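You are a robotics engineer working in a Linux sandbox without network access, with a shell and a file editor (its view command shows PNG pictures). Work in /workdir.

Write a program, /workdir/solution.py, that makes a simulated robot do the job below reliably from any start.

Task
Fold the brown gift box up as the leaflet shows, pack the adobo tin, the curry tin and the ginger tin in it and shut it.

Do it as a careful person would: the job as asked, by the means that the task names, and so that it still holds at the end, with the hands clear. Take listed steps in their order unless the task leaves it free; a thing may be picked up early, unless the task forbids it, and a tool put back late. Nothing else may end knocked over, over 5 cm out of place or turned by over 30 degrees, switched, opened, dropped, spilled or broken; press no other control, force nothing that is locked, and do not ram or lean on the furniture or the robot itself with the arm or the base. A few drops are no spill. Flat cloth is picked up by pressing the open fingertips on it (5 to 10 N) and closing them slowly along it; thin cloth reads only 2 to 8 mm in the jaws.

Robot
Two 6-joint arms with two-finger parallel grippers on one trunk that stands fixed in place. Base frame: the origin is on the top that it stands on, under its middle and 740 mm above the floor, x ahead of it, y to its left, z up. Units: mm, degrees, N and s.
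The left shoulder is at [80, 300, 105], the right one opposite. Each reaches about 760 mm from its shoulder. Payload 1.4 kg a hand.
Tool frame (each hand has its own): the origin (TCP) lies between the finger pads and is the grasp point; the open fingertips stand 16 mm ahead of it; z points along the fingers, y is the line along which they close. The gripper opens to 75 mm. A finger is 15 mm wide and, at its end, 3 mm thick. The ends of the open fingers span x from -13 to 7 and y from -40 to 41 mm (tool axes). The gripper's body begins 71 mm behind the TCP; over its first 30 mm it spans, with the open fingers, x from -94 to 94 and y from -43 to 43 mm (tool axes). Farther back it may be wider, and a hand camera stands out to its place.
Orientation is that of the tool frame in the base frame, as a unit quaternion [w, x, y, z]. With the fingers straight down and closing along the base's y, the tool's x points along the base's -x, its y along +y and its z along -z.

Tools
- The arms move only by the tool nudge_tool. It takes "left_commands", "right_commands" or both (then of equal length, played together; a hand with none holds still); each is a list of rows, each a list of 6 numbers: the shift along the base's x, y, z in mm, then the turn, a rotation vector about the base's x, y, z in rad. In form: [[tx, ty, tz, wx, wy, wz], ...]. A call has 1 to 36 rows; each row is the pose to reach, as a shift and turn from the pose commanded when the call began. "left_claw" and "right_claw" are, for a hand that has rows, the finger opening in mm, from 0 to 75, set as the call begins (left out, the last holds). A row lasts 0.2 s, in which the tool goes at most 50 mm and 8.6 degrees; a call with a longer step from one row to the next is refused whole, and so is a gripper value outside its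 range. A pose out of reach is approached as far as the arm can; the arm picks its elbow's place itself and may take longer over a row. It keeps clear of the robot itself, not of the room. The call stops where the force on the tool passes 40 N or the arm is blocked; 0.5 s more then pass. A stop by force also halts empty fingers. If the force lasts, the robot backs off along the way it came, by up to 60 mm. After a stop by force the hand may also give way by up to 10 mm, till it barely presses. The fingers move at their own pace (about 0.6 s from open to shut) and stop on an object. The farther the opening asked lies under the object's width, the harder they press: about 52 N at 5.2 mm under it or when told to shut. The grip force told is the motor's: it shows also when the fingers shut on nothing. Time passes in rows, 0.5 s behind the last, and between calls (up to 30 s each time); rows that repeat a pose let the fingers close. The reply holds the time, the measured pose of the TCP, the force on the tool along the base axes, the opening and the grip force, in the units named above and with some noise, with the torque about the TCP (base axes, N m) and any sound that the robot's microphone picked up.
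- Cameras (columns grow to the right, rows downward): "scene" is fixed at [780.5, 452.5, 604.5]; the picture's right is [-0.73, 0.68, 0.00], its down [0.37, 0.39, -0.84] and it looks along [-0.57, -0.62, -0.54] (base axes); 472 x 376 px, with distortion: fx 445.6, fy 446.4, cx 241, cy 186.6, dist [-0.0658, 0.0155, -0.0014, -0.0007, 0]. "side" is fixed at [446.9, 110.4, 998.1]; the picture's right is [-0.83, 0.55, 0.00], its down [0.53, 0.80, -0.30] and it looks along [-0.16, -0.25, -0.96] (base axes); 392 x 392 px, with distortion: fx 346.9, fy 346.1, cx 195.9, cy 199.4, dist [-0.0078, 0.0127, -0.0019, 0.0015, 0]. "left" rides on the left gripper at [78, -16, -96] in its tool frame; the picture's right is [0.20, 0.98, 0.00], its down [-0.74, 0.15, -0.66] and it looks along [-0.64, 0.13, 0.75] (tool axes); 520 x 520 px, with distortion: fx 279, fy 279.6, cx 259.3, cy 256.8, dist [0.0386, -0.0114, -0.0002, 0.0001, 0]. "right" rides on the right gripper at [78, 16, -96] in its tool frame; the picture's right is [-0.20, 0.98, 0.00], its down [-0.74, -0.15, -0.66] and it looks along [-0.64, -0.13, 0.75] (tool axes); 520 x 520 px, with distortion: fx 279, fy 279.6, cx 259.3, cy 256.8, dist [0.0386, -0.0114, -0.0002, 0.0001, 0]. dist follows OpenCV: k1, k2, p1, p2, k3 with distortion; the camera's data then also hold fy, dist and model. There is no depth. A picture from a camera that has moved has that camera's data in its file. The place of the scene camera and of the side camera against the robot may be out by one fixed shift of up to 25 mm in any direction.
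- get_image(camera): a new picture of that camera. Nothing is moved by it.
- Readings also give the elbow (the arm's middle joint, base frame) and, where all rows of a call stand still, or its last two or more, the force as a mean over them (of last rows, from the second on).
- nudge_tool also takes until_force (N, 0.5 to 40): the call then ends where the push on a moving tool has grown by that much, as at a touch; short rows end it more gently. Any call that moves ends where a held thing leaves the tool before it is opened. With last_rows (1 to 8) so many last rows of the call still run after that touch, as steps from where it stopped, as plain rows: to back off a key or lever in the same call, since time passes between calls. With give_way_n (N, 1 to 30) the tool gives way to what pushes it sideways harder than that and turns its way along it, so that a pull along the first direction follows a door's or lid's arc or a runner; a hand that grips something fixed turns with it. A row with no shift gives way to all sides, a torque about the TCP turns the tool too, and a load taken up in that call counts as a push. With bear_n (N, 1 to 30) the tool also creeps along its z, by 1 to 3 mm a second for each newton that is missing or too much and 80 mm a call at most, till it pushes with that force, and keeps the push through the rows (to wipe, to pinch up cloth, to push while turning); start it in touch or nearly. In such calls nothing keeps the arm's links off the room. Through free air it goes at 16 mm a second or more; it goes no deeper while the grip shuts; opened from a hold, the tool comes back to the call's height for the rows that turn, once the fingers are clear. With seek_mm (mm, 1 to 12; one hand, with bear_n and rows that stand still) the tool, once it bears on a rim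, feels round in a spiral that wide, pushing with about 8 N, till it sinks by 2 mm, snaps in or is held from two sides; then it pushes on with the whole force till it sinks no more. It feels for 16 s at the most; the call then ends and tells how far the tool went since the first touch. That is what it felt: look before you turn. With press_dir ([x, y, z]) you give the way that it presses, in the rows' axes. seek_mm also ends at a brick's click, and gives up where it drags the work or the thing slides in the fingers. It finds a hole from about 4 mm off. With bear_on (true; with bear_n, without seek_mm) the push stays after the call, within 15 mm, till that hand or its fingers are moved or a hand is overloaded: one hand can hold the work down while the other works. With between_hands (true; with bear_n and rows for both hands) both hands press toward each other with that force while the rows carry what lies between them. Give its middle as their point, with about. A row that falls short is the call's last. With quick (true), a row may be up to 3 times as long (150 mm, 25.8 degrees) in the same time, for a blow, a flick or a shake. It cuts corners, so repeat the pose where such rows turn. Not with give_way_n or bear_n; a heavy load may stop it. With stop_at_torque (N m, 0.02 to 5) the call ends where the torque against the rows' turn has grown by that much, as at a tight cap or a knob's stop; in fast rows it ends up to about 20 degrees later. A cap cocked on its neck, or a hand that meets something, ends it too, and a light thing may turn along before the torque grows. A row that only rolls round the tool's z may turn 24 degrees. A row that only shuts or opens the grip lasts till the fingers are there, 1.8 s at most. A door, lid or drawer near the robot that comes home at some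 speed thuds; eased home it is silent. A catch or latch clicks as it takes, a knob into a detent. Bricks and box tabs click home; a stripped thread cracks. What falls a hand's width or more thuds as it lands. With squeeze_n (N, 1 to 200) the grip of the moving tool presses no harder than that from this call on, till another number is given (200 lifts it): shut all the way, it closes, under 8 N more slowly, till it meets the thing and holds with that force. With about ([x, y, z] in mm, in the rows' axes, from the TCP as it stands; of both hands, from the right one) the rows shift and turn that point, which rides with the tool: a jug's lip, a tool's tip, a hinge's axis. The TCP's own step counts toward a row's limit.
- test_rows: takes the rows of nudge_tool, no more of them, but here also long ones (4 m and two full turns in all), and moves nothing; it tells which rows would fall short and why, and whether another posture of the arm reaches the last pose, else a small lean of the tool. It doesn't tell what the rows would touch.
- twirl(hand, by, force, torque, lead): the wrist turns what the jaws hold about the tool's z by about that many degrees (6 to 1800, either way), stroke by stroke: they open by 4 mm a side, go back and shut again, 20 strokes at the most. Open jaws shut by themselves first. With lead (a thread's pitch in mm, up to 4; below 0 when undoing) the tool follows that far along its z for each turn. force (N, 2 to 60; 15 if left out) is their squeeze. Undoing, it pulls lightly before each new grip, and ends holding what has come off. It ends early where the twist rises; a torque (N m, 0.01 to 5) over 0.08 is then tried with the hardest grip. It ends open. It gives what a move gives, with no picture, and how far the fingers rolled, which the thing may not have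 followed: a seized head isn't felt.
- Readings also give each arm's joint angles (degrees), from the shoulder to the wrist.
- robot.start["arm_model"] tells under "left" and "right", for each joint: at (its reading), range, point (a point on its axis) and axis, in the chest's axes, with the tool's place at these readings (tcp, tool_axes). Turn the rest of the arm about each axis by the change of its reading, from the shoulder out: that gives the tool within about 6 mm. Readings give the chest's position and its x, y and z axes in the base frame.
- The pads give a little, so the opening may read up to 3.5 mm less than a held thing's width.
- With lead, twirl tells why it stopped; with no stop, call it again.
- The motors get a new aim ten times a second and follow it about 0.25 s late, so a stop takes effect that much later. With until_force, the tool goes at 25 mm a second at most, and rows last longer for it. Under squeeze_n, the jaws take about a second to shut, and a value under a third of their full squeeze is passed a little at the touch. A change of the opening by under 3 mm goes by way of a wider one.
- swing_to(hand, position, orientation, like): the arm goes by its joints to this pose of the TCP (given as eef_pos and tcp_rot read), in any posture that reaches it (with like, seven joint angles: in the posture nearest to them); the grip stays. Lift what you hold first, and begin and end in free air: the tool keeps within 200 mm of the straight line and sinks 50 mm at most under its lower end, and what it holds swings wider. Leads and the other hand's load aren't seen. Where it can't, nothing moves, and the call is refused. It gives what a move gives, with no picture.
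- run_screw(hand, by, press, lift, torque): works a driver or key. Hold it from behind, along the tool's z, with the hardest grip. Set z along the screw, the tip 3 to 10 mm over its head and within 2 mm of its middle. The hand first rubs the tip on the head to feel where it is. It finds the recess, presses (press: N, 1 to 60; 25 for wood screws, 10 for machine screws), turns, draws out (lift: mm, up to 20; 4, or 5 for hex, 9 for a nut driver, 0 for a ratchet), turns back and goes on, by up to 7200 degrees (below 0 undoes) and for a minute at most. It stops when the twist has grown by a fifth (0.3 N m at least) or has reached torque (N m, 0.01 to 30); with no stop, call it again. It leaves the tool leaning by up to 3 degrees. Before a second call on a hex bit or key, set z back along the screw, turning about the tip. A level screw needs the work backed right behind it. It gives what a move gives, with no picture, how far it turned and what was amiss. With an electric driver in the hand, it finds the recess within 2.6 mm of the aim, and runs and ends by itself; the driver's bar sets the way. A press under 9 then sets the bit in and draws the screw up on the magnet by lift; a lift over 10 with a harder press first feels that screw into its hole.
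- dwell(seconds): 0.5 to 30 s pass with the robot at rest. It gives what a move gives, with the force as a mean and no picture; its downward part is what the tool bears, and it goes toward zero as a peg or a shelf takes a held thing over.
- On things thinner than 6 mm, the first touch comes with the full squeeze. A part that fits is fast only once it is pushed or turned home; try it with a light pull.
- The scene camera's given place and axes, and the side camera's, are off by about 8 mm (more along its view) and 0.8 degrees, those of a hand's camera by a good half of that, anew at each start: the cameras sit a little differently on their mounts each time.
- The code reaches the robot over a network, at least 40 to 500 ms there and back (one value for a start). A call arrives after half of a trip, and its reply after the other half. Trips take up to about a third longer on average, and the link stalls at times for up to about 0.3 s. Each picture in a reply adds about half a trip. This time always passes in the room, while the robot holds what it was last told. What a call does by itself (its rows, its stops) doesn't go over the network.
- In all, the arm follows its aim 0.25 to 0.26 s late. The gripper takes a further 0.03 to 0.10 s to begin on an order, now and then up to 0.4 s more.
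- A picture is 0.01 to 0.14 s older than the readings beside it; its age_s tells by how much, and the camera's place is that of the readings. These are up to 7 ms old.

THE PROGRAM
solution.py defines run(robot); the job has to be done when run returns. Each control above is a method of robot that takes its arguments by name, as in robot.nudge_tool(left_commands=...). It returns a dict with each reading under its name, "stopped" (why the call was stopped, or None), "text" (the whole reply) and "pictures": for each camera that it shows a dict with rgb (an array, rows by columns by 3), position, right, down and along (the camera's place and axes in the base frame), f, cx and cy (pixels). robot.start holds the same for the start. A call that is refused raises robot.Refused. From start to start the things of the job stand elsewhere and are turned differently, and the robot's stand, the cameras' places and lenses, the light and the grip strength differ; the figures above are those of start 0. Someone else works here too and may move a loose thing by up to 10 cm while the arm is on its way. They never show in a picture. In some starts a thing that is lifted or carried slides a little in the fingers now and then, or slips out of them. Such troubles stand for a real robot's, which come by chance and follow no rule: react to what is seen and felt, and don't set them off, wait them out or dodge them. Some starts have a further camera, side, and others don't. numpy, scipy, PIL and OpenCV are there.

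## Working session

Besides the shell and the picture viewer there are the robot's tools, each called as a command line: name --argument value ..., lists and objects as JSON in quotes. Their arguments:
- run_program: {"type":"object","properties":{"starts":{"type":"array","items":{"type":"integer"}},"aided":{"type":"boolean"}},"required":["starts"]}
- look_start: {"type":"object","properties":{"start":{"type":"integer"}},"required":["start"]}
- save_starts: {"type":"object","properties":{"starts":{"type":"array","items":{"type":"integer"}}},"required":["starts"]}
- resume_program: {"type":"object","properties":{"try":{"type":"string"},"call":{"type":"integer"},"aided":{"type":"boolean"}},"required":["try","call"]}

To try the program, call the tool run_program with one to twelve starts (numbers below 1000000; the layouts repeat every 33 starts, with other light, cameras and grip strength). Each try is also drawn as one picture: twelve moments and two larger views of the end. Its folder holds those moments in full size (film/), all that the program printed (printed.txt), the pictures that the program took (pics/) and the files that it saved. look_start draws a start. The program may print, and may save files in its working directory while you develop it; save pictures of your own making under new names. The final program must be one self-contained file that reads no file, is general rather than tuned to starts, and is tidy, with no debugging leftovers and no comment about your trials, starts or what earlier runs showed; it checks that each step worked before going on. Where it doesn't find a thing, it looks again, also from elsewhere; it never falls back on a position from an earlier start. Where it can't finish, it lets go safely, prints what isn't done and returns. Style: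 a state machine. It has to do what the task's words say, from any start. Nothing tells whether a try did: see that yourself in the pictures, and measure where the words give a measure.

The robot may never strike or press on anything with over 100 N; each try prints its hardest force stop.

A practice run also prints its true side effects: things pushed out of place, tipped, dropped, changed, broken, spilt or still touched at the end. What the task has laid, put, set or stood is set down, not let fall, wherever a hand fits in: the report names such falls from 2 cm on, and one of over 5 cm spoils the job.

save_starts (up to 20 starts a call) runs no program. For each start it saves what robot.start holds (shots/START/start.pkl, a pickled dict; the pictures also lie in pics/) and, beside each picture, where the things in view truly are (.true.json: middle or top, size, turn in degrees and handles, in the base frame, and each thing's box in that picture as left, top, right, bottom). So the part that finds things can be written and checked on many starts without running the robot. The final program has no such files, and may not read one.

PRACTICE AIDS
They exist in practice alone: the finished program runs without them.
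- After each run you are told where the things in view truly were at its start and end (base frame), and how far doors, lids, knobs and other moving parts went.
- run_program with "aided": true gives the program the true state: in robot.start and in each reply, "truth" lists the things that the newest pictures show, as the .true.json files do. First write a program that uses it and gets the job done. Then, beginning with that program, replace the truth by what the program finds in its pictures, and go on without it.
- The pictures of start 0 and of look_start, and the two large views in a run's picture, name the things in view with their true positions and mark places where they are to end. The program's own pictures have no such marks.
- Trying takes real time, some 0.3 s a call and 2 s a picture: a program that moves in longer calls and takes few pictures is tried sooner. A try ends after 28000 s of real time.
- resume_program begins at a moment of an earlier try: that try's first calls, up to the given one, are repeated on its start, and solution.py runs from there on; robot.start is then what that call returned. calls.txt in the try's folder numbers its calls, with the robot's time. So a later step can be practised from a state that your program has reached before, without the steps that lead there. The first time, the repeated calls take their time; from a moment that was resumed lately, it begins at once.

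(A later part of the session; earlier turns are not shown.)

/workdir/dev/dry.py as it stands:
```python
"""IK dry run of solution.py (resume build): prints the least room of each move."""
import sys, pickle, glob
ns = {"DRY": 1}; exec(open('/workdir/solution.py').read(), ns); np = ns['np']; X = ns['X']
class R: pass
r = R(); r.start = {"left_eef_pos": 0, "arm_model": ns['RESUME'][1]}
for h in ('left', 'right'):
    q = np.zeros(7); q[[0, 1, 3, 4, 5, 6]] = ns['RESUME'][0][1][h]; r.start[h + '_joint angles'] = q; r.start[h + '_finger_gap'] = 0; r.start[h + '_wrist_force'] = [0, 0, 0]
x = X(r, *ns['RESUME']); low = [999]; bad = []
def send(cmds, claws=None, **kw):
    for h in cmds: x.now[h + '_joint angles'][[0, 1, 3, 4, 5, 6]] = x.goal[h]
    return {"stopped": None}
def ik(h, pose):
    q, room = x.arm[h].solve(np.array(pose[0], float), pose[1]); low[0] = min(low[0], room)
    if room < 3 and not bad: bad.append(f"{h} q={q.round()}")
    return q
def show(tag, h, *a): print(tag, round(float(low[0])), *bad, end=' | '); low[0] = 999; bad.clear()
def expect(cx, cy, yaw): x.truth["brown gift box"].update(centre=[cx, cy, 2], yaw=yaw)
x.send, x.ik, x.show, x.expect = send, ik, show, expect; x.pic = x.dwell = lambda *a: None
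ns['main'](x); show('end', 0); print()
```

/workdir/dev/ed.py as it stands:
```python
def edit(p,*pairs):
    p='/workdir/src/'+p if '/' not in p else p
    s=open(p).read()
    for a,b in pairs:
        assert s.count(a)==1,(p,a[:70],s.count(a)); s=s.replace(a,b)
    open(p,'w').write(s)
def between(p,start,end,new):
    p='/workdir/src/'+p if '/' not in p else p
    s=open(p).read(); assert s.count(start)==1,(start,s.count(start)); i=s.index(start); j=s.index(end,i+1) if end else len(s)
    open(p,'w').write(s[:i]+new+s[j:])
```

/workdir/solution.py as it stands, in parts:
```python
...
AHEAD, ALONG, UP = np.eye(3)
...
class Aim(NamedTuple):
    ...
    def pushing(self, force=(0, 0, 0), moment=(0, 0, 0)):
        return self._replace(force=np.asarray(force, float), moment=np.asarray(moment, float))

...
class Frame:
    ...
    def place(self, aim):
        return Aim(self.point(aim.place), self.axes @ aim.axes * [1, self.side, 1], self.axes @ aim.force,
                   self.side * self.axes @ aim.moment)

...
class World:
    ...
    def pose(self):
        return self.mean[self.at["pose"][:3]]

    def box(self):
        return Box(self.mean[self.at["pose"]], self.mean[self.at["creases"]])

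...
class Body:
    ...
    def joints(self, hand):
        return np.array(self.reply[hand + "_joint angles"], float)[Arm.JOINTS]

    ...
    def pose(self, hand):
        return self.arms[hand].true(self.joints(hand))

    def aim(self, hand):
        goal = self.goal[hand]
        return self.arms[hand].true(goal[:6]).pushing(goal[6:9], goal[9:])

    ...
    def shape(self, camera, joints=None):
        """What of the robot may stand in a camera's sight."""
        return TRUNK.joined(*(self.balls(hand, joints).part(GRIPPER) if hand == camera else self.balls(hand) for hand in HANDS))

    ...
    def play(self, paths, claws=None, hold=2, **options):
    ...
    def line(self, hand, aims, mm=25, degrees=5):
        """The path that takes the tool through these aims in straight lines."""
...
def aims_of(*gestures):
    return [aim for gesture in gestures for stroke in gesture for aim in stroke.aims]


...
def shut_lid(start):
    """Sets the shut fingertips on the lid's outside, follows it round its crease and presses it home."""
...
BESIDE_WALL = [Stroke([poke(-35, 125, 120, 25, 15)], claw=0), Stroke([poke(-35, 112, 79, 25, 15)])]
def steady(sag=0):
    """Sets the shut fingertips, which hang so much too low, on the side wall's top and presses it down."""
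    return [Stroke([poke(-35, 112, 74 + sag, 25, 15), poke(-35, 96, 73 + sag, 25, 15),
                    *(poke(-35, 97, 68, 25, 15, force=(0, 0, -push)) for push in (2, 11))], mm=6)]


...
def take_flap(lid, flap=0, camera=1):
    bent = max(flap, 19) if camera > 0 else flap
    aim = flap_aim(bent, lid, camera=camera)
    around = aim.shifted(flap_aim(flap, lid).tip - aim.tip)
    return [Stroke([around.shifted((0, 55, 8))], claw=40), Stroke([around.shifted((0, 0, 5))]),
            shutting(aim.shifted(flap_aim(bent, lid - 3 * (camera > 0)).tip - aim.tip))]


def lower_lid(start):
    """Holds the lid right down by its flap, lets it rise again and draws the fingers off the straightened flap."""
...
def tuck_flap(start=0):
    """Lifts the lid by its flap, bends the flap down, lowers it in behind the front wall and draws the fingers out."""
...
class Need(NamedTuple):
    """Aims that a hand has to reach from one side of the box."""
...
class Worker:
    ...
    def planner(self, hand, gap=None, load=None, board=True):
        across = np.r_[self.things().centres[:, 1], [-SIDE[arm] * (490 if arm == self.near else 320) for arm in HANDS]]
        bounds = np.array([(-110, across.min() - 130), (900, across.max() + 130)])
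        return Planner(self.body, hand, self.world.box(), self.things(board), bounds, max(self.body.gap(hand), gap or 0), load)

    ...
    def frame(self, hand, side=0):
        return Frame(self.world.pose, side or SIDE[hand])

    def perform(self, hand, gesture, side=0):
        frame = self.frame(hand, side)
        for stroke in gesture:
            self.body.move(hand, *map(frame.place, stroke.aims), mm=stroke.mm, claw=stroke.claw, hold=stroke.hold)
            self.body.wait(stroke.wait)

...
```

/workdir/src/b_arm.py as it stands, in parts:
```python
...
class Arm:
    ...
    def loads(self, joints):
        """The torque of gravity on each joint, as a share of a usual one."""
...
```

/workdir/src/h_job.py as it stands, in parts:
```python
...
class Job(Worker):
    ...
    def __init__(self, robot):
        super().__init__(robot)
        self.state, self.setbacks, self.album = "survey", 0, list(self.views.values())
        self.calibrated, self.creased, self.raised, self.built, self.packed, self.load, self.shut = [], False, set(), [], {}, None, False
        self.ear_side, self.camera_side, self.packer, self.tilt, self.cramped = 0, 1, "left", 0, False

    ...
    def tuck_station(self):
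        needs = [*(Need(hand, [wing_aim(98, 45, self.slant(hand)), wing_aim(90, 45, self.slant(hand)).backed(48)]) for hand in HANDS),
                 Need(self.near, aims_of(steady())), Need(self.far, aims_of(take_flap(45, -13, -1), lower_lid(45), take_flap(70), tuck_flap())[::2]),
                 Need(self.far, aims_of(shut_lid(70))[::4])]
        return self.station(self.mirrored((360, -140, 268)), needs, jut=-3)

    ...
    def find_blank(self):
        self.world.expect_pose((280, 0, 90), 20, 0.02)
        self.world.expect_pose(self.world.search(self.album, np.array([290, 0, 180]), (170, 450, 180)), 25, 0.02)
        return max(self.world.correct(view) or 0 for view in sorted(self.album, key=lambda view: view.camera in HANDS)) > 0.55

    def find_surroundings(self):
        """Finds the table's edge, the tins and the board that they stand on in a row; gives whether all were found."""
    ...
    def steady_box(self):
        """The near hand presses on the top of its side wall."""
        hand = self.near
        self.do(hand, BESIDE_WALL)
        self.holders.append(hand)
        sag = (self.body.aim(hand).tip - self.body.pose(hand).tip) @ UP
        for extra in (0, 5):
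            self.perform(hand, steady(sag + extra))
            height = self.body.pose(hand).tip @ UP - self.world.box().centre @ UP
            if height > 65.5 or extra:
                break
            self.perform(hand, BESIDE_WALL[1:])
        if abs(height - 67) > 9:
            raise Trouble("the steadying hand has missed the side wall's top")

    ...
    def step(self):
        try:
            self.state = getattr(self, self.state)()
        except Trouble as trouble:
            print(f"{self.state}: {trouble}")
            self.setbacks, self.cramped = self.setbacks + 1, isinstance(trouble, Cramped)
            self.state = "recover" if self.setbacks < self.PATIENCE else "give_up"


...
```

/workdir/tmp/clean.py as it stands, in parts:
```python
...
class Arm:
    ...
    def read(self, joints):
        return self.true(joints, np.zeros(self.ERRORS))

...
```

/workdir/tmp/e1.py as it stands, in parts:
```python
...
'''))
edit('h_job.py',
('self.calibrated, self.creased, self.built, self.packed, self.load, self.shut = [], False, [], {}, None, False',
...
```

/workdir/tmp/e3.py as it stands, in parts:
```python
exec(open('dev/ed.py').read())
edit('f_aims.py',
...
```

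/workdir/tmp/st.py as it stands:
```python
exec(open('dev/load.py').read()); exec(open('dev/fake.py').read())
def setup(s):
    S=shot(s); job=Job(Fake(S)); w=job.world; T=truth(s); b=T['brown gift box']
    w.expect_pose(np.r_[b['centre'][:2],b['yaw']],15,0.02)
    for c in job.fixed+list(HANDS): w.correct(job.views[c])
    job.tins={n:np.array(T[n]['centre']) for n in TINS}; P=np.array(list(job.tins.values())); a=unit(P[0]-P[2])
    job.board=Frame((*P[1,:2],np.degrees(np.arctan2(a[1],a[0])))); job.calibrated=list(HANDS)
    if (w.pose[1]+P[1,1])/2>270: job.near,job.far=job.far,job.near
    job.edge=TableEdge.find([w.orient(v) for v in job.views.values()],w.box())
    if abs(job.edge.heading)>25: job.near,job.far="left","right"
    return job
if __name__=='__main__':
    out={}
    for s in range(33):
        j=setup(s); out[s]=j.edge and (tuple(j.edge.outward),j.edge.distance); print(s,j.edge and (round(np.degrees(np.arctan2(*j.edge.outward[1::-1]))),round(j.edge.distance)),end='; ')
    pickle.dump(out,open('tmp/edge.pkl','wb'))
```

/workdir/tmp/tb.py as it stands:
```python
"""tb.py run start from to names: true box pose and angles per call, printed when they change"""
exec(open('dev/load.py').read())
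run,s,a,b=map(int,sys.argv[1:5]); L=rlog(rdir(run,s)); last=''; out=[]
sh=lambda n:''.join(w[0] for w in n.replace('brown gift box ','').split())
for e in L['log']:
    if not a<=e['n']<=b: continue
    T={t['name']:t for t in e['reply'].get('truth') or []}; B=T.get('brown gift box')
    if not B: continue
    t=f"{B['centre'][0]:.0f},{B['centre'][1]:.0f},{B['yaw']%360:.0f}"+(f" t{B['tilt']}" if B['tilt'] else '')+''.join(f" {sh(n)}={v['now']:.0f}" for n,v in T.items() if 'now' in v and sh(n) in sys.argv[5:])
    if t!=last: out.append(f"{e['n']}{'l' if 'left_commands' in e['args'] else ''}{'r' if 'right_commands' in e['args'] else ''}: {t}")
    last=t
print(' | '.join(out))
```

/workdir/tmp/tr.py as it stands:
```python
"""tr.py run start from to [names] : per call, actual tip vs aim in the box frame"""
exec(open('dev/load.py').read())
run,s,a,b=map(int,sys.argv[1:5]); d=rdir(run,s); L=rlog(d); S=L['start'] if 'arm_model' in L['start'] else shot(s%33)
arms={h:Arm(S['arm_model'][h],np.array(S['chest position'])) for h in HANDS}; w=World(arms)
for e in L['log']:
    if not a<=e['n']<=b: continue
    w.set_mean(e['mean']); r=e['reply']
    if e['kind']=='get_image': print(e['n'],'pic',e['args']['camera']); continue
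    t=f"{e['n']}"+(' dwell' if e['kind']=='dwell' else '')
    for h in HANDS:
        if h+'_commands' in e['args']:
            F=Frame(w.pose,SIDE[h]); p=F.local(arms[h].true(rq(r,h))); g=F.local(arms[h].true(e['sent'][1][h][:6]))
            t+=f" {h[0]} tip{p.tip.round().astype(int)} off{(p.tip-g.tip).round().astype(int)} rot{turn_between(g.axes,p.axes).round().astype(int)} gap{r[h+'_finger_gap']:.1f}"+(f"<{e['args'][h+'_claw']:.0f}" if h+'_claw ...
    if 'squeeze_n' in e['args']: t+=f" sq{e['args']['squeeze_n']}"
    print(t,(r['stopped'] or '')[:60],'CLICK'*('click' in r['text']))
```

```bash
cd /workdir && cat src/*.py > tmp/clean.py && python3 - <<'EOF'
import ast,re,collections
s=open('tmp/clean.py').read(); t=ast.parse(s)
names=collections.Counter(re.findall(r'[A-Za-z_]\w*',s))
defs=[]
for n in ast.walk(t):
    if isinstance(n,(ast.FunctionDef,ast.ClassDef)): defs.append(n.name)
    if isinstance(n,(ast.Import,ast.ImportFrom)): defs+= [(a.asname or a.name) for a in n.names]
    if isinstance(n,ast.Name) and isinstance(n.ctx,ast.Store) and n.id.isupper(): defs.append(n.id)
print([d for d in set(defs) if names[d]<2])
# undefined globals
import builtins,symtable
g={}; exec(s,g)
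def walk(tb):
    for sy in tb.get_symbols():
        if sy.is_global() and sy.is_referenced() and sy.get_name() not in g and not hasattr(builtins,sy.get_name()): print('undefined',sy.get_name(),tb.get_name())
    for c in tb.get_children(): walk(c)
walk(symtable.symtable(s,'x','exec'))
print(len(s.splitlines()), re.findall(r'open\(|truth|print\(.*',s))
EOF
cat tmp/dry.py | head -40
```

```text
['run']
undefined x top
undefined y top
undefined z top
undefined pivot top
undefined direction top
undefined crease top
undefined u top
undefined f top
undefined camera top
undefined wall top
undefined push top
undefined lean top
2420 ['print("Not done:", ", ".join(step for step, left in undone.items() if left) or "taking the hands clear")', 'print(f"{self.state}: {trouble}")']
__name__='x'; exec(open('tmp/st.py').read())
import traceback
Worker.check_grip=lambda *a,**k:None
Job.locate=lambda self,*h,**k:[self.world.expect_angles(k.get("creases") or {},3)]+[self.inspect(x,self.world.at["pose"]) for x in h]
_st=Job.sink_tabs
def _s(self,hand):
    try: _st(self,hand)
    except Trouble as e:
        if "click" not in str(e): raise
Job.sink_tabs=_s
Worker.look=lambda *a:1
World.track=lambda *a:None
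Body.picture=lambda *a:None
Body.pose=lambda self,hand:self.aim(hand).pushing()
Job.spot_tin=lambda self,views,name,centre,*a: centre
Job.holds_tin=lambda self: True
Job.spot_packed_tin=lambda *a: None
_sn=Worker.station
def _n(self,*a,**k):
    out=_sn(self,*a,**k); ROOMS.append(f"{sys._getframe(1).f_code.co_name[:4]}{out[1]:.0f}"+(str(out[0].round().astype(int)) if os.environ.get('V') else '')); return out
Worker.station=_n
_re=Arm.reach
def _r(self,aim):
    q=_re(self,aim); LEAN[j.state]=max(LEAN.get(j.state,0),int(norm(turn_between(self.true(q).axes,aim.axes)))); return q
Arm.reach=_r
for s in map(int,sys.argv[1:]):
    j=setup(s); j.camera_side=SIDE[j.near]; j.state='drag_to_edge'; t=time.time(); ROOMS=[]; LEAN={}
    try:
        for h in HANDS: j.park(h)
        while j.state:
            try: j.state=getattr(j,j.state)()
            except Cramped as e:
                j.setbacks+=1; ROOMS.append(f"TRBL0{j.state}:{traceback.extract_tb(e.__traceback__)[2].name}" if os.environ.get('V') else 'TRBL0')
                if j.setbacks>2: raise
                j.cramped=True; j.state='recover'
        out='ok'
    except Trouble as e: out=f"{j.state} {e} {[f.name for f in traceback.extract_tb(e.__traceback__)[2:6]]}"
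    print(s,out,' '.join(r for r in ROOMS if r[:4] not in('turn',) and (os.environ.get('V') or int(r[4:])<12)),{k:v for k,v in LEAN.items() if v>2})
```

```bash
cd /workdir && python3 tmp/tb.py 101 38 404 426 l; python3 tmp/tr.py 101 38 411 424 | cut -c1-100; python3 tmp/tb.py 99 42 380 450 l | cut -c1-600
```

```text
411: 388,85,265 l=66 | 414r: 390,85,266 t1 l=64 | 415r: 392,84,267 t1 l=51 | 416r: 391,84,267 t1 l=52 | 417r: 391,84,267 t1 l=64 | 418r: 390,84,266 t1 l=68 | 419r: 390,84,266 l=70 | 420r: 390,84,266 l=71 | 421r: 391,84,266 l=71
411 pic right
412 r tip[ 86 131 137] off[ 2  0 -1] rot[0 0 0] gap39.7<40  
413 r tip[ 85  75 135] off[ 1 -1  0] rot[0 0 0] gap39.7  
414 r tip[ 86  76 123] off[ 1  0 -1] rot[ 0 -1  0] gap1.9<0  
415 r tip[ 67  78 142] off[ 2  2 -4] rot[ 1 -2  1] gap2.1  
416 r tip[ 48  77 109] off[ 6  1 -7] rot[ 1 -3  1] gap2.1  
417 r tip[55 77 84] off[ 4  1 -8] rot[ 1 -3  0] gap2.1  
418 r tip[57 78 72] off[2 2 0] rot[ 0 -3  0] gap2.1  
419 r tip[60 78 72] off[-2  2 -1] rot[0 1 0] gap1.9  
420 r tip[62 78 72] off[ 0  2 -1] rot[0 0 0] gap11.0<11  
421 r tip[ 57 134  91] off[ 0 -1 -2] rot[0 0 0] gap11.0  
422 pic side
423 pic scene
424 l tip[-34  94  68] off[-1 -2  3] rot[-1  0  0] gap0.0  
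380l: 314,117,275 | 382r: 314,117,275 l=70 | 388r: 314,117,275 l=74 | 389r: 314,117,275 l=94 | 390r: 314,117,275 l=93 | 397r: 314,117,275
```

```bash
cd /workdir && cat > tmp/e4.py <<'EOF'
exec(open('dev/ed.py').read())
edit('h_job.py',
('''        sag = (self.body.aim(hand).tip - self.body.pose(hand).tip) @ UP
        for extra in (0, 5):
            self.perform(hand, steady(sag + extra))
            height = self.body.pose(hand).tip @ UP - self.world.box().centre @ UP
            if height > 65.5 or extra:
                break
            self.perform(hand, BESIDE_WALL[1:])
        if abs(height - 67) > 9:
''','''        self.perform(hand, steady((self.body.aim(hand).tip - self.body.pose(hand).tip) @ UP))
        if abs(self.body.pose(hand).tip @ UP - 67) > 9:
'''),
('''                 Need(self.near, aims_of(steady())), Need(self.far, aims_of(take_flap(45, -13, -1), lower_lid(45), take_flap(70), tuck_flap())[::2]),
                 Need(self.far, aims_of(shut_lid(70))[::4])]''',
'''                 Need(self.far, aims_of(take_flap(45, -13, -1), lower_lid(45), take_flap(70), tuck_flap())[::2]),
                 Need(self.near, aims_of(steady())), Need(self.far, aims_of(shut_lid(70))[::4])]'''),
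('''        except Trouble as trouble:
            print(f"{self.state}: {trouble}")''','''        except (Trouble, ValueError, ArithmeticError, IndexError) as trouble:
            print(f"{self.state}: {trouble}")'''),
('''            self.state = "recover" if self.setbacks < self.PATIENCE else "give_up"''',
 '''            self.state = None if self.state == "give_up" else "recover" if self.setbacks < self.PATIENCE else "give_up"'''),
('''        self.calibrated, self.creased, self.raised, self.built, self.packed, self.load, self.shut = [], False, set(), [], {}, None, False
''','''        self.calibrated, self.creased, self.raised, self.built = [], False, set(), []
        self.packed, self.load, self.shut = {}, None, False
'''))
EOF
python3 tmp/e4.py; awk 'length>142{print FILENAME": "FNR": "$0}' src/*.py; cat src/*.py > solution.py; cp -r src bak/src_0150; cp solution.py bak/clean_0150.py; python3 - <<'EOF'
import pickle,glob
g={}; exec(open('/workdir/solution.py').read(),g)
class R:
    Refused=KeyError
    start=pickle.load(open(sorted(glob.glob('/workdir/shots/*/start.pkl'))[0],'rb'))
j=g['Job'](R()); print(j.find_blank(), j.find_surroundings(), j.planner('left').bounds)
EOF
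```

```text
src/b_arm.py: 42:         return np.stack([none, (2.6 * upper + 1.6 * fore + hand) / 900, (1.6 * fore + hand) / 500, hand / 150, sideways, none], -1) * self.sign
src/d_world.py: 263:             guesses = variables @ basis + self.random.normal(size=(starts, basis.shape[1])) * np.linspace(0, reach > 12 or 0.3, starts)[:, None]
src/h_job.py: 363:         self.body.play({hand: self.body.line(hand, [frame.place(lift[2].aims[0])], 10), holder: self.body.line(holder, [held.pushing(), held], 10)})
src/h_job.py: 643:         return [{"lid": lid, "left wing": wing, "right wing": wing} for lid, wing in ((0, 0), (0, 50), (25, 55), (40, 89), (66, 89), (91, 89))]
True True [[-110. -450.]
 [ 900.  450.]]
```

```bash
cd /workdir && cat > tmp/e5.py <<'EOF'
exec(open('dev/ed.py').read())
edit('b_arm.py',('''        return np.stack([none, (2.6 * upper + 1.6 * fore + hand) / 900, (1.6 * fore + hand) / 500, hand / 150, sideways, none], -1) * self.sign''',
'''        loads = [none, (2.6 * upper + 1.6 * fore + hand) / 900, (1.6 * fore + hand) / 500, hand / 150, sideways, none]
        return np.stack(loads, -1) * self.sign'''))
edit('d_world.py',('''            guesses = variables @ basis + self.random.normal(size=(starts, basis.shape[1])) * np.linspace(0, reach > 12 or 0.3, starts)[:, None]''',
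'''            scatter = np.linspace(0, 1 if reach > 12 else 0.3, starts)[:, None]
            guesses = variables @ basis + self.random.normal(size=(starts, basis.shape[1])) * scatter'''))
edit('h_job.py',('''        self.body.play({hand: self.body.line(hand, [frame.place(lift[2].aims[0])], 10), holder: self.body.line(holder, [held.pushing(), held], 10)})''',
'''        self.body.play({hand: self.body.line(hand, [frame.place(lift[2].aims[0])], 10),
                        holder: self.body.line(holder, [held.pushing(), held], 10)})'''),
('''        return [{"lid": lid, "left wing": wing, "right wing": wing} for lid, wing in ((0, 0), (0, 50), (25, 55), (40, 89), (66, 89), (91, 89))]''',
'''        return [{"lid": lid, "left wing": wing, "right wing": wing}
                for lid, wing in ((0, 0), (0, 50), (25, 55), (40, 89), (66, 89), (91, 89))]'''))
EOF
python3 tmp/e5.py; cat src/*.py > solution.py; rm -r bak/src_0150; cp -r src bak/src_0150; cp solution.py bak/clean_0150.py; python3 - <<'EOF'
import pickle,glob
g={}; exec(open('/workdir/solution.py').read(),g)
class R:
    Refused=KeyError
    start=pickle.load(open(sorted(glob.glob('/workdir/shots/*/start.pkl'))[0],'rb'))
j=g['Job'](R()); print(j.find_blank(), j.find_surroundings(), j.body.arms['left'].loads(j.body.joints('left')))
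EOF
```

```text
True True [-0.          0.76610464  0.80518708 -0.00423938  0.01221693 -0.        ]
```

run_program --starts '[100,101,102,103,104,105,106,107,108,109,110,111]'

```text
start 100: the program ran to its end; ended at 932 s after 422 calls; force stops 0; side effects: none; picture: runs/102_start100/film.png
truly, at the start (base frame, mm): brown gift box middle [246.0, -264.0, 2.0], turned 110.0 degrees; adobo tin middle [297.0, 170.0, 17.0], turned 121.0 degrees; brown gift box inside top [242.0, -265.0, 3.0], turned 110.0 degrees; curry tin middle [229.0, 114.0, 17.0], turned 130.0 degrees; ginger tin middle [161.0, 58.0, 17.0], turned 139.0 degrees; brown gift box left front ear middle [380.0, -352.0, 2.0], turned to -0.0 degrees (shut 90.0, open 0.0); brown gift box front wall middle [336.0, -231.0, 2.0], turned to 0.0 degrees (shut 90.0, open 0.0); brown gift box left outer wall middle [293.0, -392.0, 2.0], turned to 0.0 degrees (shut 90.0, open 0.0); brown gift box left wall top middle [305.0, -425.0, 2.0], turned to 0.0 degrees (shut 90.0, open 0.0); brown gift box left inner wall middle [317.0, -459.0, 2.0], turned to 0.0 degrees (shut 90.0, open 0.0); brown gift box right front ear middle [291.0, -110.0, 2.0], turned to -0.0 degrees (shut 90.0, open 0.0); brown gift box left back ear middle [201.0, -417.0, 2.0], turned to 0.0 degrees (shut 90.0, open 0.0); white tin board middle [229.0, 114.0, 4.0], turned 130.0 degrees; brown gift box back wall middle [155.0, -297.0, 2.0], turned to -0.0 degrees (shut 90.0, open 0.0); brown gift box right outer wall middle [200.0, -136.0, 2.0], turned to 0.0 degrees (shut 90.0, open 0.0); brown gift box right wall top middle [187.0, -102.0, 2.0], turned to 0.0 degrees (shut 90.0, open 0.0)
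truly, at the end (base frame, mm): brown gift box middle [359.0, -127.0, 2.0], turned -95.0 degrees; brown gift box right wall top middle [350.0, -227.0, 66.0], turned to 91.5 degrees (shut 90.0, open 0.0); white tin board middle [229.0, 115.0, 4.0], turned 130.0 degrees; brown gift box right front ear middle [312.0, -223.0, 35.0], turned to 89.5 degrees (shut 90.0, open 0.0); brown gift box right inner wall middle [350.0, -223.0, 34.0], turned to 87.9 degrees (shut 90.0, open 0.0); brown gift box lid middle [364.0, -128.0, 64.0], turned to 95.2 degrees (shut 90.0, open 0.0); brown gift box tuck flap middle [301.0, -122.0, 33.0], turned to 83.8 degrees (shut 90.0, open 0.0); brown gift box front wall middle [293.0, -121.0, 34.0], turned to 84.8 degrees (shut 90.0, open 0.0); brown gift box left front ear middle [331.0, -24.0, 35.0], turned to 89.5 degrees (shut 90.0, open 0.0); brown gift box back wall middle [425.0, -134.0, 34.0], turned to 86.9 degrees (shut 90.0, open 0.0); brown gift box left wall top middle [369.0, -28.0, 66.0], turned to 91.2 degrees (shut 90.0, open 0.0); brown gift box left outer wall middle [369.0, -24.0, 34.0], turned to 89.5 degrees (shut 90.0, open 0.0); brown gift box left lid wing middle [373.0, -36.0, 40.0], turned to 89.1 degrees (shut 90.0, open 0.0)
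truly, parts that move: brown gift box left front ear turns from 90 (shut) to 0 (open) degrees: -0 at the start, -0 to 155 on the way, 89.5 at the end; brown gift box front wall turns from 90 (shut) to 0 (open) degrees: 0 at the start, -3 to 96.2 on the way, 84.8 at the end; brown gift box left outer wall turns from 90 (shut) to 0 (open) degrees: 0 at the start, -0.3 to 90.4 on the way, 89.5 at the end; brown gift box left wall top turns from 90 (shut) to 0 (open) degrees: 0 at the start, 0 to 97.9 on the way, 91.2 at the end; brown gift box left inner wall turns from 90 (shut) to 0 (open) degrees: 0 at the start, 0 to 110.6 on the way, 88.2 at the end; brown gift box right front ear turns from 90 (shut) to 0 (open) degrees: -0 at the start, -0 to 154.7 on the way, 89.5 at the end; brown gift box left back ear turns from 90 (shut) to 0 (open) degrees: 0 at the start, -27.8 to 157 on the way, 89.6 at the end; brown gift box back wall turns from 90 (shut) to 0 (open) degrees: -0 at the start, -0.7 to 147.9 on the way, 86.9 at the end

start 101: the program ran to its end; ended at 952 s after 431 calls; force stops 0; side effects: none; picture: runs/102_start101/film.png
truly, at the start (base frame, mm): brown gift box middle [234.0, -229.0, 2.0], turned 122.0 degrees; adobo tin middle [109.0, 135.0, 17.0], turned -89.0 degrees; brown gift box inside top [231.0, -231.0, 3.0], turned 122.0 degrees; curry tin middle [196.0, 150.0, 17.0], turned -80.0 degrees; ginger tin middle [283.0, 165.0, 17.0], turned -71.0 degrees; brown gift box left front ear middle [383.0, -289.0, 2.0], turned to -0.0 degrees (shut 90.0, open 0.0); brown gift box left outer wall middle [306.0, -345.0, 2.0], turned to 0.0 degrees (shut 90.0, open 0.0); brown gift box left wall top middle [325.0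, -375.0, 2.0], turned to 0.0 degrees (shut 90.0, open 0.0); brown gift box left inner wall middle [343.0, -405.0, 2.0], turned to 0.0 degrees (shut 90.0, open 0.0); brown gift box front wall middle [316.0, -179.0, 2.0], turned to 0.0 degrees (shut 90.0, open 0.0); brown gift box left back ear middle [221.0, -388.0, 2.0], turned to 0.0 degrees (shut 90.0, open 0.0); white tin board middle [196.0, 150.0, 4.0], turned -80.0 degrees; brown gift box back wall middle [152.0, -280.0, 2.0], turned to -0.0 degrees (shut 90.0, open 0.0); brown gift box right front ear middle [248.0, -69.0, 2.0], turned to -0.0 degrees (shut 90.0, open 0.0); brown gift box right outer wall middle [163.0, -113.0, 2.0], turned to 0.0 degrees (shut 90.0, open 0.0); brown gift box left lid wing middle [131.0, -429.0, 2.0], turned to 0.0 degrees (shut 90.0, open 0.0)
truly, at the end (base frame, mm): brown gift box middle [340.0, -114.0, 2.0], turned -91.0 degrees; white tin board middle [199.0, 153.0, 4.0], turned -80.0 degrees; brown gift box right wall top middle [338.0, -215.0, 67.0], turned to 90.2 degrees (shut 90.0, open 0.0); brown gift box right front ear middle [300.0, -214.0, 35.0], turned to 89.5 degrees (shut 90.0, open 0.0); brown gift box right outer wall middle [338.0, -218.0, 34.0], turned to 89.5 degrees (shut 90.0, open 0.0); brown gift box right inner wall middle [339.0, -211.0, 35.0], turned to 89.2 degrees (shut 90.0, open 0.0); brown gift box right lid wing middle [344.0, -207.0, 40.0], turned to 89.1 degrees (shut 90.0, open 0.0); brown gift box left wall top middle [342.0, -14.0, 67.0], turned to 89.4 degrees (shut 90.0, open 0.0); brown gift box left front ear middle [303.0, -14.0, 35.0], turned to 89.5 degrees (shut 90.0, open 0.0); brown gift box lid middle [346.0, -114.0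, 64.0], turned to 95.7 degrees (shut 90.0, open 0.0); brown gift box left outer wall middle [342.0, -11.0, 34.0], turned to 89.5 degrees (shut 90.0, open 0.0); brown gift box front wall middle [273.0, -113.0, 34.0], turned to 84.6 degrees (shut 90.0, open 0.0); brown gift box tuck flap middle [281.0, -113.0, 33.0], turned to 83.3 degrees (shut 90.0, open 0.0); brown gift box left lid wing middle [347.0, -22.0, 40.0], turned to 89.1 degrees (shut 90.0, open 0.0); brown gift box back wall middle [406.0, -115.0, 34.0], turned to 86.4 degrees (shut 90.0, open 0.0)
truly, parts that move: brown gift box left front ear turns from 90 (shut) to 0 (open) degrees: -0 at the start, -0 to 154.7 on the way, 89.5 at the end; brown gift box left outer wall turns from 90 (shut) to 0 (open) degrees: 0 at the start, -0.1 to 90.4 on the way, 89.5 at the end; brown gift box left wall top turns from 90 (shut) to 0 (open) degrees: 0 at the start, 0 to 99.2 on the way, 89.4 at the end; brown gift box left inner wall turns from 90 (shut) to 0 (open) degrees: 0 at the start, 0 to 107.7 on the way, 90 at the end; brown gift box front wall turns from 90 (shut) to 0 (open) degrees: 0 at the start, -2.3 to 95.3 on the way, 84.6 at the end; brown gift box left back ear turns from 90 (shut) to 0 (open) degrees: 0 at the start, -28.5 to 156.8 on the way, 89.6 at the end; brown gift box back wall turns from 90 (shut) to 0 (open) degrees: -0 at the start, -0.4 to 148.1 on the way, 86.4 at the end; brown gift box right front ear turns from 90 (shut) to 0 (open) degrees: -0 at the start, -0 to 153.9 on the way, 89.5 at the end

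start 102: the program ran to its end; ended at 962 s after 420 calls; force stops 0; side effects: none; picture: runs/102_start102/film.png
truly, at the start (base frame, mm): brown gift box middle [278.0, -218.0, 2.0], turned 81.0 degrees; adobo tin middle [130.0, 99.0, 17.0], turned -85.0 degrees; brown gift box inside top [274.0, -217.0, 3.0], turned 81.0 degrees; curry tin middle [216.0, 120.0, 17.0], turned -76.0 degrees; ginger tin middle [301.0, 141.0, 17.0], turned -67.0 degrees; brown gift box front wall middle [373.0, -232.0, 2.0], turned to 0.0 degrees (shut 90.0, open 0.0); brown gift box left front ear middle [353.0, -359.0, 2.0], turned to -0.0 degrees (shut 90.0, open 0.0); brown gift box left outer wall middle [258.0, -352.0, 2.0], turned to 0.0 degrees (shut 90.0, open 0.0); brown gift box left wall top middle [253.0, -388.0, 2.0], turned to 0.0 degrees (shut 90.0, open 0.0); brown gift box right front ear middle [391.0, -105.0, 2.0], turned to -0.0 degrees (shut 90.0, open 0.0); brown gift box left inner wall middle [247.0, -423.0, 2.0], turned to 0.0 degrees (shut 90.0, open 0.0); brown gift box right outer wall middle [298.0, -83.0, 2.0], turned to 0.0 degrees (shut 90.0, open 0.0); brown gift box back wall middle [183.0, -203.0, 2.0], turned to -0.0 degrees (shut 90.0, open 0.0); brown gift box left back ear middle [165.0, -331.0, 2.0], turned to 0.0 degrees (shut 90.0, open 0.0); white tin board middle [216.0, 120.0, 4.0], turned -76.0 degrees; brown gift box right wall top middle [304.0, -48.0, 2.0], turned to 0.0 degrees (shut 90.0, open 0.0)
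truly, at the end (base frame, mm): brown gift box middle [331.0, -138.0, 2.0], turned -98.0 degrees; brown gift box right wall top middle [317.0, -238.0, 67.0], turned to 90.6 degrees (shut 90.0, open 0.0); brown gift box right outer wall middle [317.0, -241.0, 34.0], turned to 89.5 degrees (shut 90.0, open 0.0); brown gift box right front ear middle [279.0, -233.0, 35.0], turned to 89.5 degrees (shut 90.0, open 0.0); brown gift box right inner wall middle [318.0, -234.0, 34.0], turned to 88.7 degrees (shut 90.0, open 0.0); white tin board middle [208.0, 121.0, 4.0], turned -77.0 degrees; brown gift box lid middle [334.0, -139.0, 64.0], turned to 94.1 degrees (shut 90.0, open 0.0); brown gift box back wall middle [395.0, -147.0, 34.0], turned to 88.0 degrees (shut 90.0, open 0.0); brown gift box tuck flap middle [271.0, -130.0, 33.0], turned to 85.1 degrees (shut 90.0, open 0.0); brown gift box front wall middle [264.0, -129.0, 34.0], turned to 84.7 degrees (shut 90.0, open 0.0); brown gift box left front ear middle [306.0, -34.0, 35.0], turned to 89.5 degrees (shut 90.0, open 0.0); brown gift box left wall top middle [344.0, -39.0, 67.0], turned to 90.1 degrees (shut 90.0, open 0.0); brown gift box left outer wall middle [344.0, -36.0, 34.0], turned to 89.6 degrees (shut 90.0, open 0.0); brown gift box left inner wall middle [343.0, -43.0, 35.0], turned to 89.3 degrees (shut 90.0, open 0.0); brown gift box left lid wing middle [346.0, -47.0, 40.0], turned to 89.1 degrees (shut 90.0, open 0.0)
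truly, parts that move: brown gift box front wall turns from 90 (shut) to 0 (open) degrees: 0 at the start, -3.6 to 95.5 on the way, 84.7 at the end; brown gift box left front ear turns from 90 (shut) to 0 (open) degrees: -0 at the start, -0 to 151.9 on the way, 89.5 at the end; brown gift box left outer wall turns from 90 (shut) to 0 (open) degrees: 0 at the start, 0 to 90.4 on the way, 89.6 at the end; brown gift box left wall top turns from 90 (shut) to 0 (open) degrees: 0 at the start, 0 to 99 on the way, 90.1 at the end; brown gift box right front ear turns from 90 (shut) to 0 (open) degrees: -0 at the start, -0 to 152.7 on the way, 89.5 at the end; brown gift box left inner wall turns from 90 (shut) to 0 (open) degrees: 0 at the start, 0 to 111.3 on the way, 89.3 at the end; brown gift box right outer wall turns from 90 (shut) to 0 (open) degrees: 0 at the start, 0 to 90.4 on the way, 89.5 at the end; brown gift box back wall turns from 90 (shut) to 0 (open) degrees: -0 at the start, -1.4 to 148 on the way, 88 at the end

start 103: the program ran to its end; ended at 1186 s after 442 calls; force stops 1, the hardest at 40 N; side effects: none; picture: runs/102_start103/film.png
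truly, at the start (base frame, mm): brown gift box middle [281.0, -108.0, 2.0], turned 61.0 degrees; adobo tin middle [248.0, 191.0, 17.0], turned -1.0 degrees; brown gift box inside top [277.0, -106.0, 3.0], turned 61.0 degrees; curry tin middle [235.0, 278.0, 17.0], turned 8.0 degrees; ginger tin middle [222.0, 365.0, 17.0], turned 17.0 degrees; brown gift box left front ear middle [302.0, -266.0, 2.0], turned to -0.0 degrees (shut 90.0, open 0.0); brown gift box front wall middle [365.0, -154.0, 2.0], turned to 0.0 degrees (shut 90.0, open 0.0); white tin board middle [235.0, 278.0, 4.0], turned 8.0 degrees; brown gift box left outer wall middle [215.0, -227.0, 2.0], turned to 0.0 degrees (shut 90.0, open 0.0); brown gift box left wall top middle [198.0, -258.0, 2.0], turned to 0.0 degrees (shut 90.0, open 0.0); brown gift box left inner wall middle [181.0, -289.0, 2.0], turned to 0.0 degrees (shut 90.0, open 0.0); brown gift box right inner wall middle [381.0, 74.0, 2.0], turned to 0.0 degrees (shut 90.0, open 0.0); brown gift box right wall top middle [364.0, 43.0, 2.0], turned to 0.0 degrees (shut 90.0, open 0.0); brown gift box right front ear middle [426.0, -41.0, 2.0], turned to -0.0 degrees (shut 90.0, open 0.0); brown gift box right back ear middle [259.0, 51.0, 2.0], turned to 0.0 degrees (shut 90.0, open 0.0); brown gift box right outer wall middle [346.0, 11.0, 2.0], turned to 0.0 degrees (shut 90.0, open 0.0)
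truly, at the end (base frame, mm): brown gift box middle [343.0, -105.0, 2.0], turned -90.0 degrees; white tin board middle [237.0, 278.0, 4.0], turned 9.0 degrees; brown gift box right wall top middle [343.0, -205.0, 67.0], turned to 90.7 degrees (shut 90.0, open 0.0); brown gift box right front ear middle [305.0, -205.0, 35.0], turned to 89.5 degrees (shut 90.0, open 0.0); brown gift box right outer wall middle [343.0, -209.0, 34.0], turned to 89.6 degrees (shut 90.0, open 0.0); brown gift box right inner wall middle [343.0, -202.0, 34.0], turned to 88.7 degrees (shut 90.0, open 0.0); brown gift box left wall top middle [344.0, -5.0, 67.0], turned to 89.8 degrees (shut 90.0, open 0.0); brown gift box left front ear middle [305.0, -5.0, 35.0], turned to 89.5 degrees (shut 90.0, open 0.0); brown gift box left outer wall middle [344.0, -2.0, 34.0], turned to 89.6 degrees (shut 90.0, open 0.0); brown gift box left lid wing middle [346.0, -13.0, 40.0], turned to 89.1 degrees (shut 90.0, open 0.0); brown gift box lid middle [346.0, -105.0, 64.0], turned to 93.2 degrees (shut 90.0, open 0.0); brown gift box front wall middle [276.0, -105.0, 34.0], turned to 84.6 degrees (shut 90.0, open 0.0); brown gift box tuck flap middle [283.0, -105.0, 33.0], turned to 86.0 degrees (shut 90.0, open 0.0); brown gift box back wall middle [408.0, -105.0, 34.0], turned to 88.9 degrees (shut 90.0, open 0.0)
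truly, parts that move: brown gift box left front ear turns from 90 (shut) to 0 (open) degrees: -0 at the start, -0 to 157.2 on the way, 89.5 at the end; brown gift box front wall turns from 90 (shut) to 0 (open) degrees: 0 at the start, -1.8 to 92.8 on the way, 84.6 at the end; brown gift box left outer wall turns from 90 (shut) to 0 (open) degrees: 0 at the start, -0.2 to 90.4 on the way, 89.6 at the end; brown gift box left wall top turns from 90 (shut) to 0 (open) degrees: 0 at the start, 0 to 98.4 on the way, 89.8 at the end; brown gift box left inner wall turns from 90 (shut) to 0 (open) degrees: 0 at the start, 0 to 106.1 on the way, 89.6 at the end; brown gift box right inner wall turns from 90 (shut) to 0 (open) degrees: 0 at the start, -0.1 to 109 on the way, 88.7 at the end; brown gift box right wall top turns from 90 (shut) to 0 (open) degrees: 0 at the start, -0.1 to 94.6 on the way, 90.7 at the end; brown gift box right front ear turns from 90 (shut) to 0 (open) degrees: -0 at the start, -0 to 152.5 on the way, 89.5 at the end
turn_round: stopped in row 2 (right hand): the force on the tool passed its limit at 40 N (the readings are from after the stop); the commanded pose is now the measured one

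start 104: the program ran to its end; ended at 923 s after 419 calls; force stops 0; side effects: none; picture: runs/102_start104/film.png
truly, at the start (base frame, mm): brown gift box middle [264.0, 146.0, 2.0], turned 64.0 degrees; adobo tin middle [369.0, 609.0, 17.0], turned 64.0 degrees; brown gift box inside top [261.0, 148.0, 3.0], turned 64.0 degrees; curry tin middle [285.0, 635.0, 17.0], turned 73.0 degrees; ginger tin middle [201.0, 661.0, 17.0], turned 82.0 degrees; brown gift box right inner wall middle [356.0, 332.0, 2.0], turned to 0.0 degrees (shut 90.0, open 0.0); brown gift box right wall top middle [340.0, 300.0, 2.0], turned to 0.0 degrees (shut 90.0, open 0.0); brown gift box right front ear middle [407.0, 220.0, 2.0], turned to -0.0 degrees (shut 90.0, open 0.0); brown gift box right outer wall middle [324.0, 268.0, 2.0], turned to 0.0 degrees (shut 90.0, open 0.0); brown gift box right back ear middle [236.0, 304.0, 2.0], turned to 0.0 degrees (shut 90.0, open 0.0); brown gift box front wall middle [351.0, 104.0, 2.0], turned to 0.0 degrees (shut 90.0, open 0.0); brown gift box back wall middle [178.0, 189.0, 2.0], turned to -0.0 degrees (shut 90.0, open 0.0); brown gift box right lid wing middle [143.0, 336.0, 2.0], turned to 0.0 degrees (shut 90.0, open 0.0); brown gift box left front ear middle [293.0, -11.0, 2.0], turned to -0.0 degrees (shut 90.0, open 0.0); brown gift box lid middle [93.0, 231.0, 2.0], turned to 0.0 degrees (shut 90.0, open 0.0); brown gift box left outer wall middle [204.0, 24.0, 2.0], turned to 0.0 degrees (shut 90.0, open 0.0)
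truly, at the end (base frame, mm): brown gift box middle [377.0, 106.0, 2.0], turned -90.0 degrees; white tin board middle [285.0, 635.0, 4.0], turned 73.0 degrees; brown gift box left wall top middle [377.0, 206.0, 66.0], turned to 91.4 degrees (shut 90.0, open 0.0); brown gift box left front ear middle [339.0, 206.0, 35.0], turned to 89.5 degrees (shut 90.0, open 0.0); brown gift box left outer wall middle [377.0, 210.0, 34.0], turned to 89.6 degrees (shut 90.0, open 0.0); brown gift box left inner wall middle [377.0, 202.0, 34.0], turned to 88.0 degrees (shut 90.0, open 0.0); brown gift box right wall top middle [376.0, 6.0, 67.0], turned to 90.3 degrees (shut 90.0, open 0.0); brown gift box right inner wall middle [376.0, 10.0, 34.0], turned to 89.1 degrees (shut 90.0, open 0.0); brown gift box front wall middle [310.0, 106.0, 34.0], turned to 84.7 degrees (shut 90.0, open 0.0); brown gift box lid middle [380.0, 106.0, 64.0], turned to 93.5 degrees (shut 90.0, open 0.0); brown gift box back wall middle [442.0, 106.0, 34.0], turned to 88.6 degrees (shut 90.0, open 0.0)
truly, parts that move: brown gift box right inner wall turns from 90 (shut) to 0 (open) degrees: 0 at the start, -0.1 to 111 on the way, 89.1 at the end; brown gift box right wall top turns from 90 (shut) to 0 (open) degrees: 0 at the start, -0.1 to 98.9 on the way, 90.3 at the end; brown gift box right front ear turns from 90 (shut) to 0 (open) degrees: -0 at the start, -0 to 154.4 on the way, 89.5 at the end; brown gift box right outer wall turns from 90 (shut) to 0 (open) degrees: 0 at the start, -0.9 to 90.4 on the way, 89.6 at the end; brown gift box right back ear turns from 90 (shut) to 0 (open) degrees: 0 at the start, -29.4 to 156.6 on the way, 89.6 at the end; brown gift box front wall turns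 from 90 (shut) to 0 (open) degrees: 0 at the start, -1.5 to 95.2 on the way, 84.7 at the end; brown gift box back wall turns from 90 (shut) to 0 (open) degrees: -0 at the start, -0.2 to 92.1 on the way, 88.6 at the end; brown gift box right lid wing turns from 90 (shut) to 0 (open) degrees: 0 at the start, -1.9 to 97.5 on the way, 89.1 at the end

start 105: the program ran to its end; ended at 1091 s after 429 calls; force stops 0; side effects: none; picture: runs/102_start105/film.png
truly, at the start (base frame, mm): brown gift box middle [292.0, -232.0, 2.0], turned 83.0 degrees; adobo tin middle [190.0, 228.0, 17.0], turned -133.0 degrees; brown gift box inside top [288.0, -231.0, 3.0], turned 83.0 degrees; curry tin middle [263.0, 179.0, 17.0], turned -124.0 degrees; ginger tin middle [336.0, 130.0, 17.0], turned -115.0 degrees; brown gift box front wall middle [387.0, -244.0, 2.0], turned to 0.0 degrees (shut 90.0, open 0.0); brown gift box left front ear middle [370.0, -372.0, 2.0], turned to -0.0 degrees (shut 90.0, open 0.0); brown gift box left outer wall middle [274.0, -367.0, 2.0], turned to 0.0 degrees (shut 90.0, open 0.0); brown gift box left wall top middle [270.0, -402.0, 2.0], turned to 0.0 degrees (shut 90.0, open 0.0); white tin board middle [263.0, 179.0, 4.0], turned -124.0 degrees; brown gift box right front ear middle [403.0, -116.0, 2.0], turned to -0.0 degrees (shut 90.0, open 0.0); brown gift box left inner wall middle [265.0, -437.0, 2.0], turned to 0.0 degrees (shut 90.0, open 0.0); brown gift box back wall middle [196.0, -219.0, 2.0], turned to -0.0 degrees (shut 90.0, open 0.0); brown gift box right outer wall middle [309.0, -97.0, 2.0], turned to 0.0 degrees (shut 90.0, open 0.0); brown gift box left back ear middle [181.0, -347.0,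 2.0], turned to 0.0 degrees (shut 90.0, open 0.0); brown gift box right wall top middle [314.0, -61.0, 2.0], turned to 0.0 degrees (shut 90.0, open 0.0)
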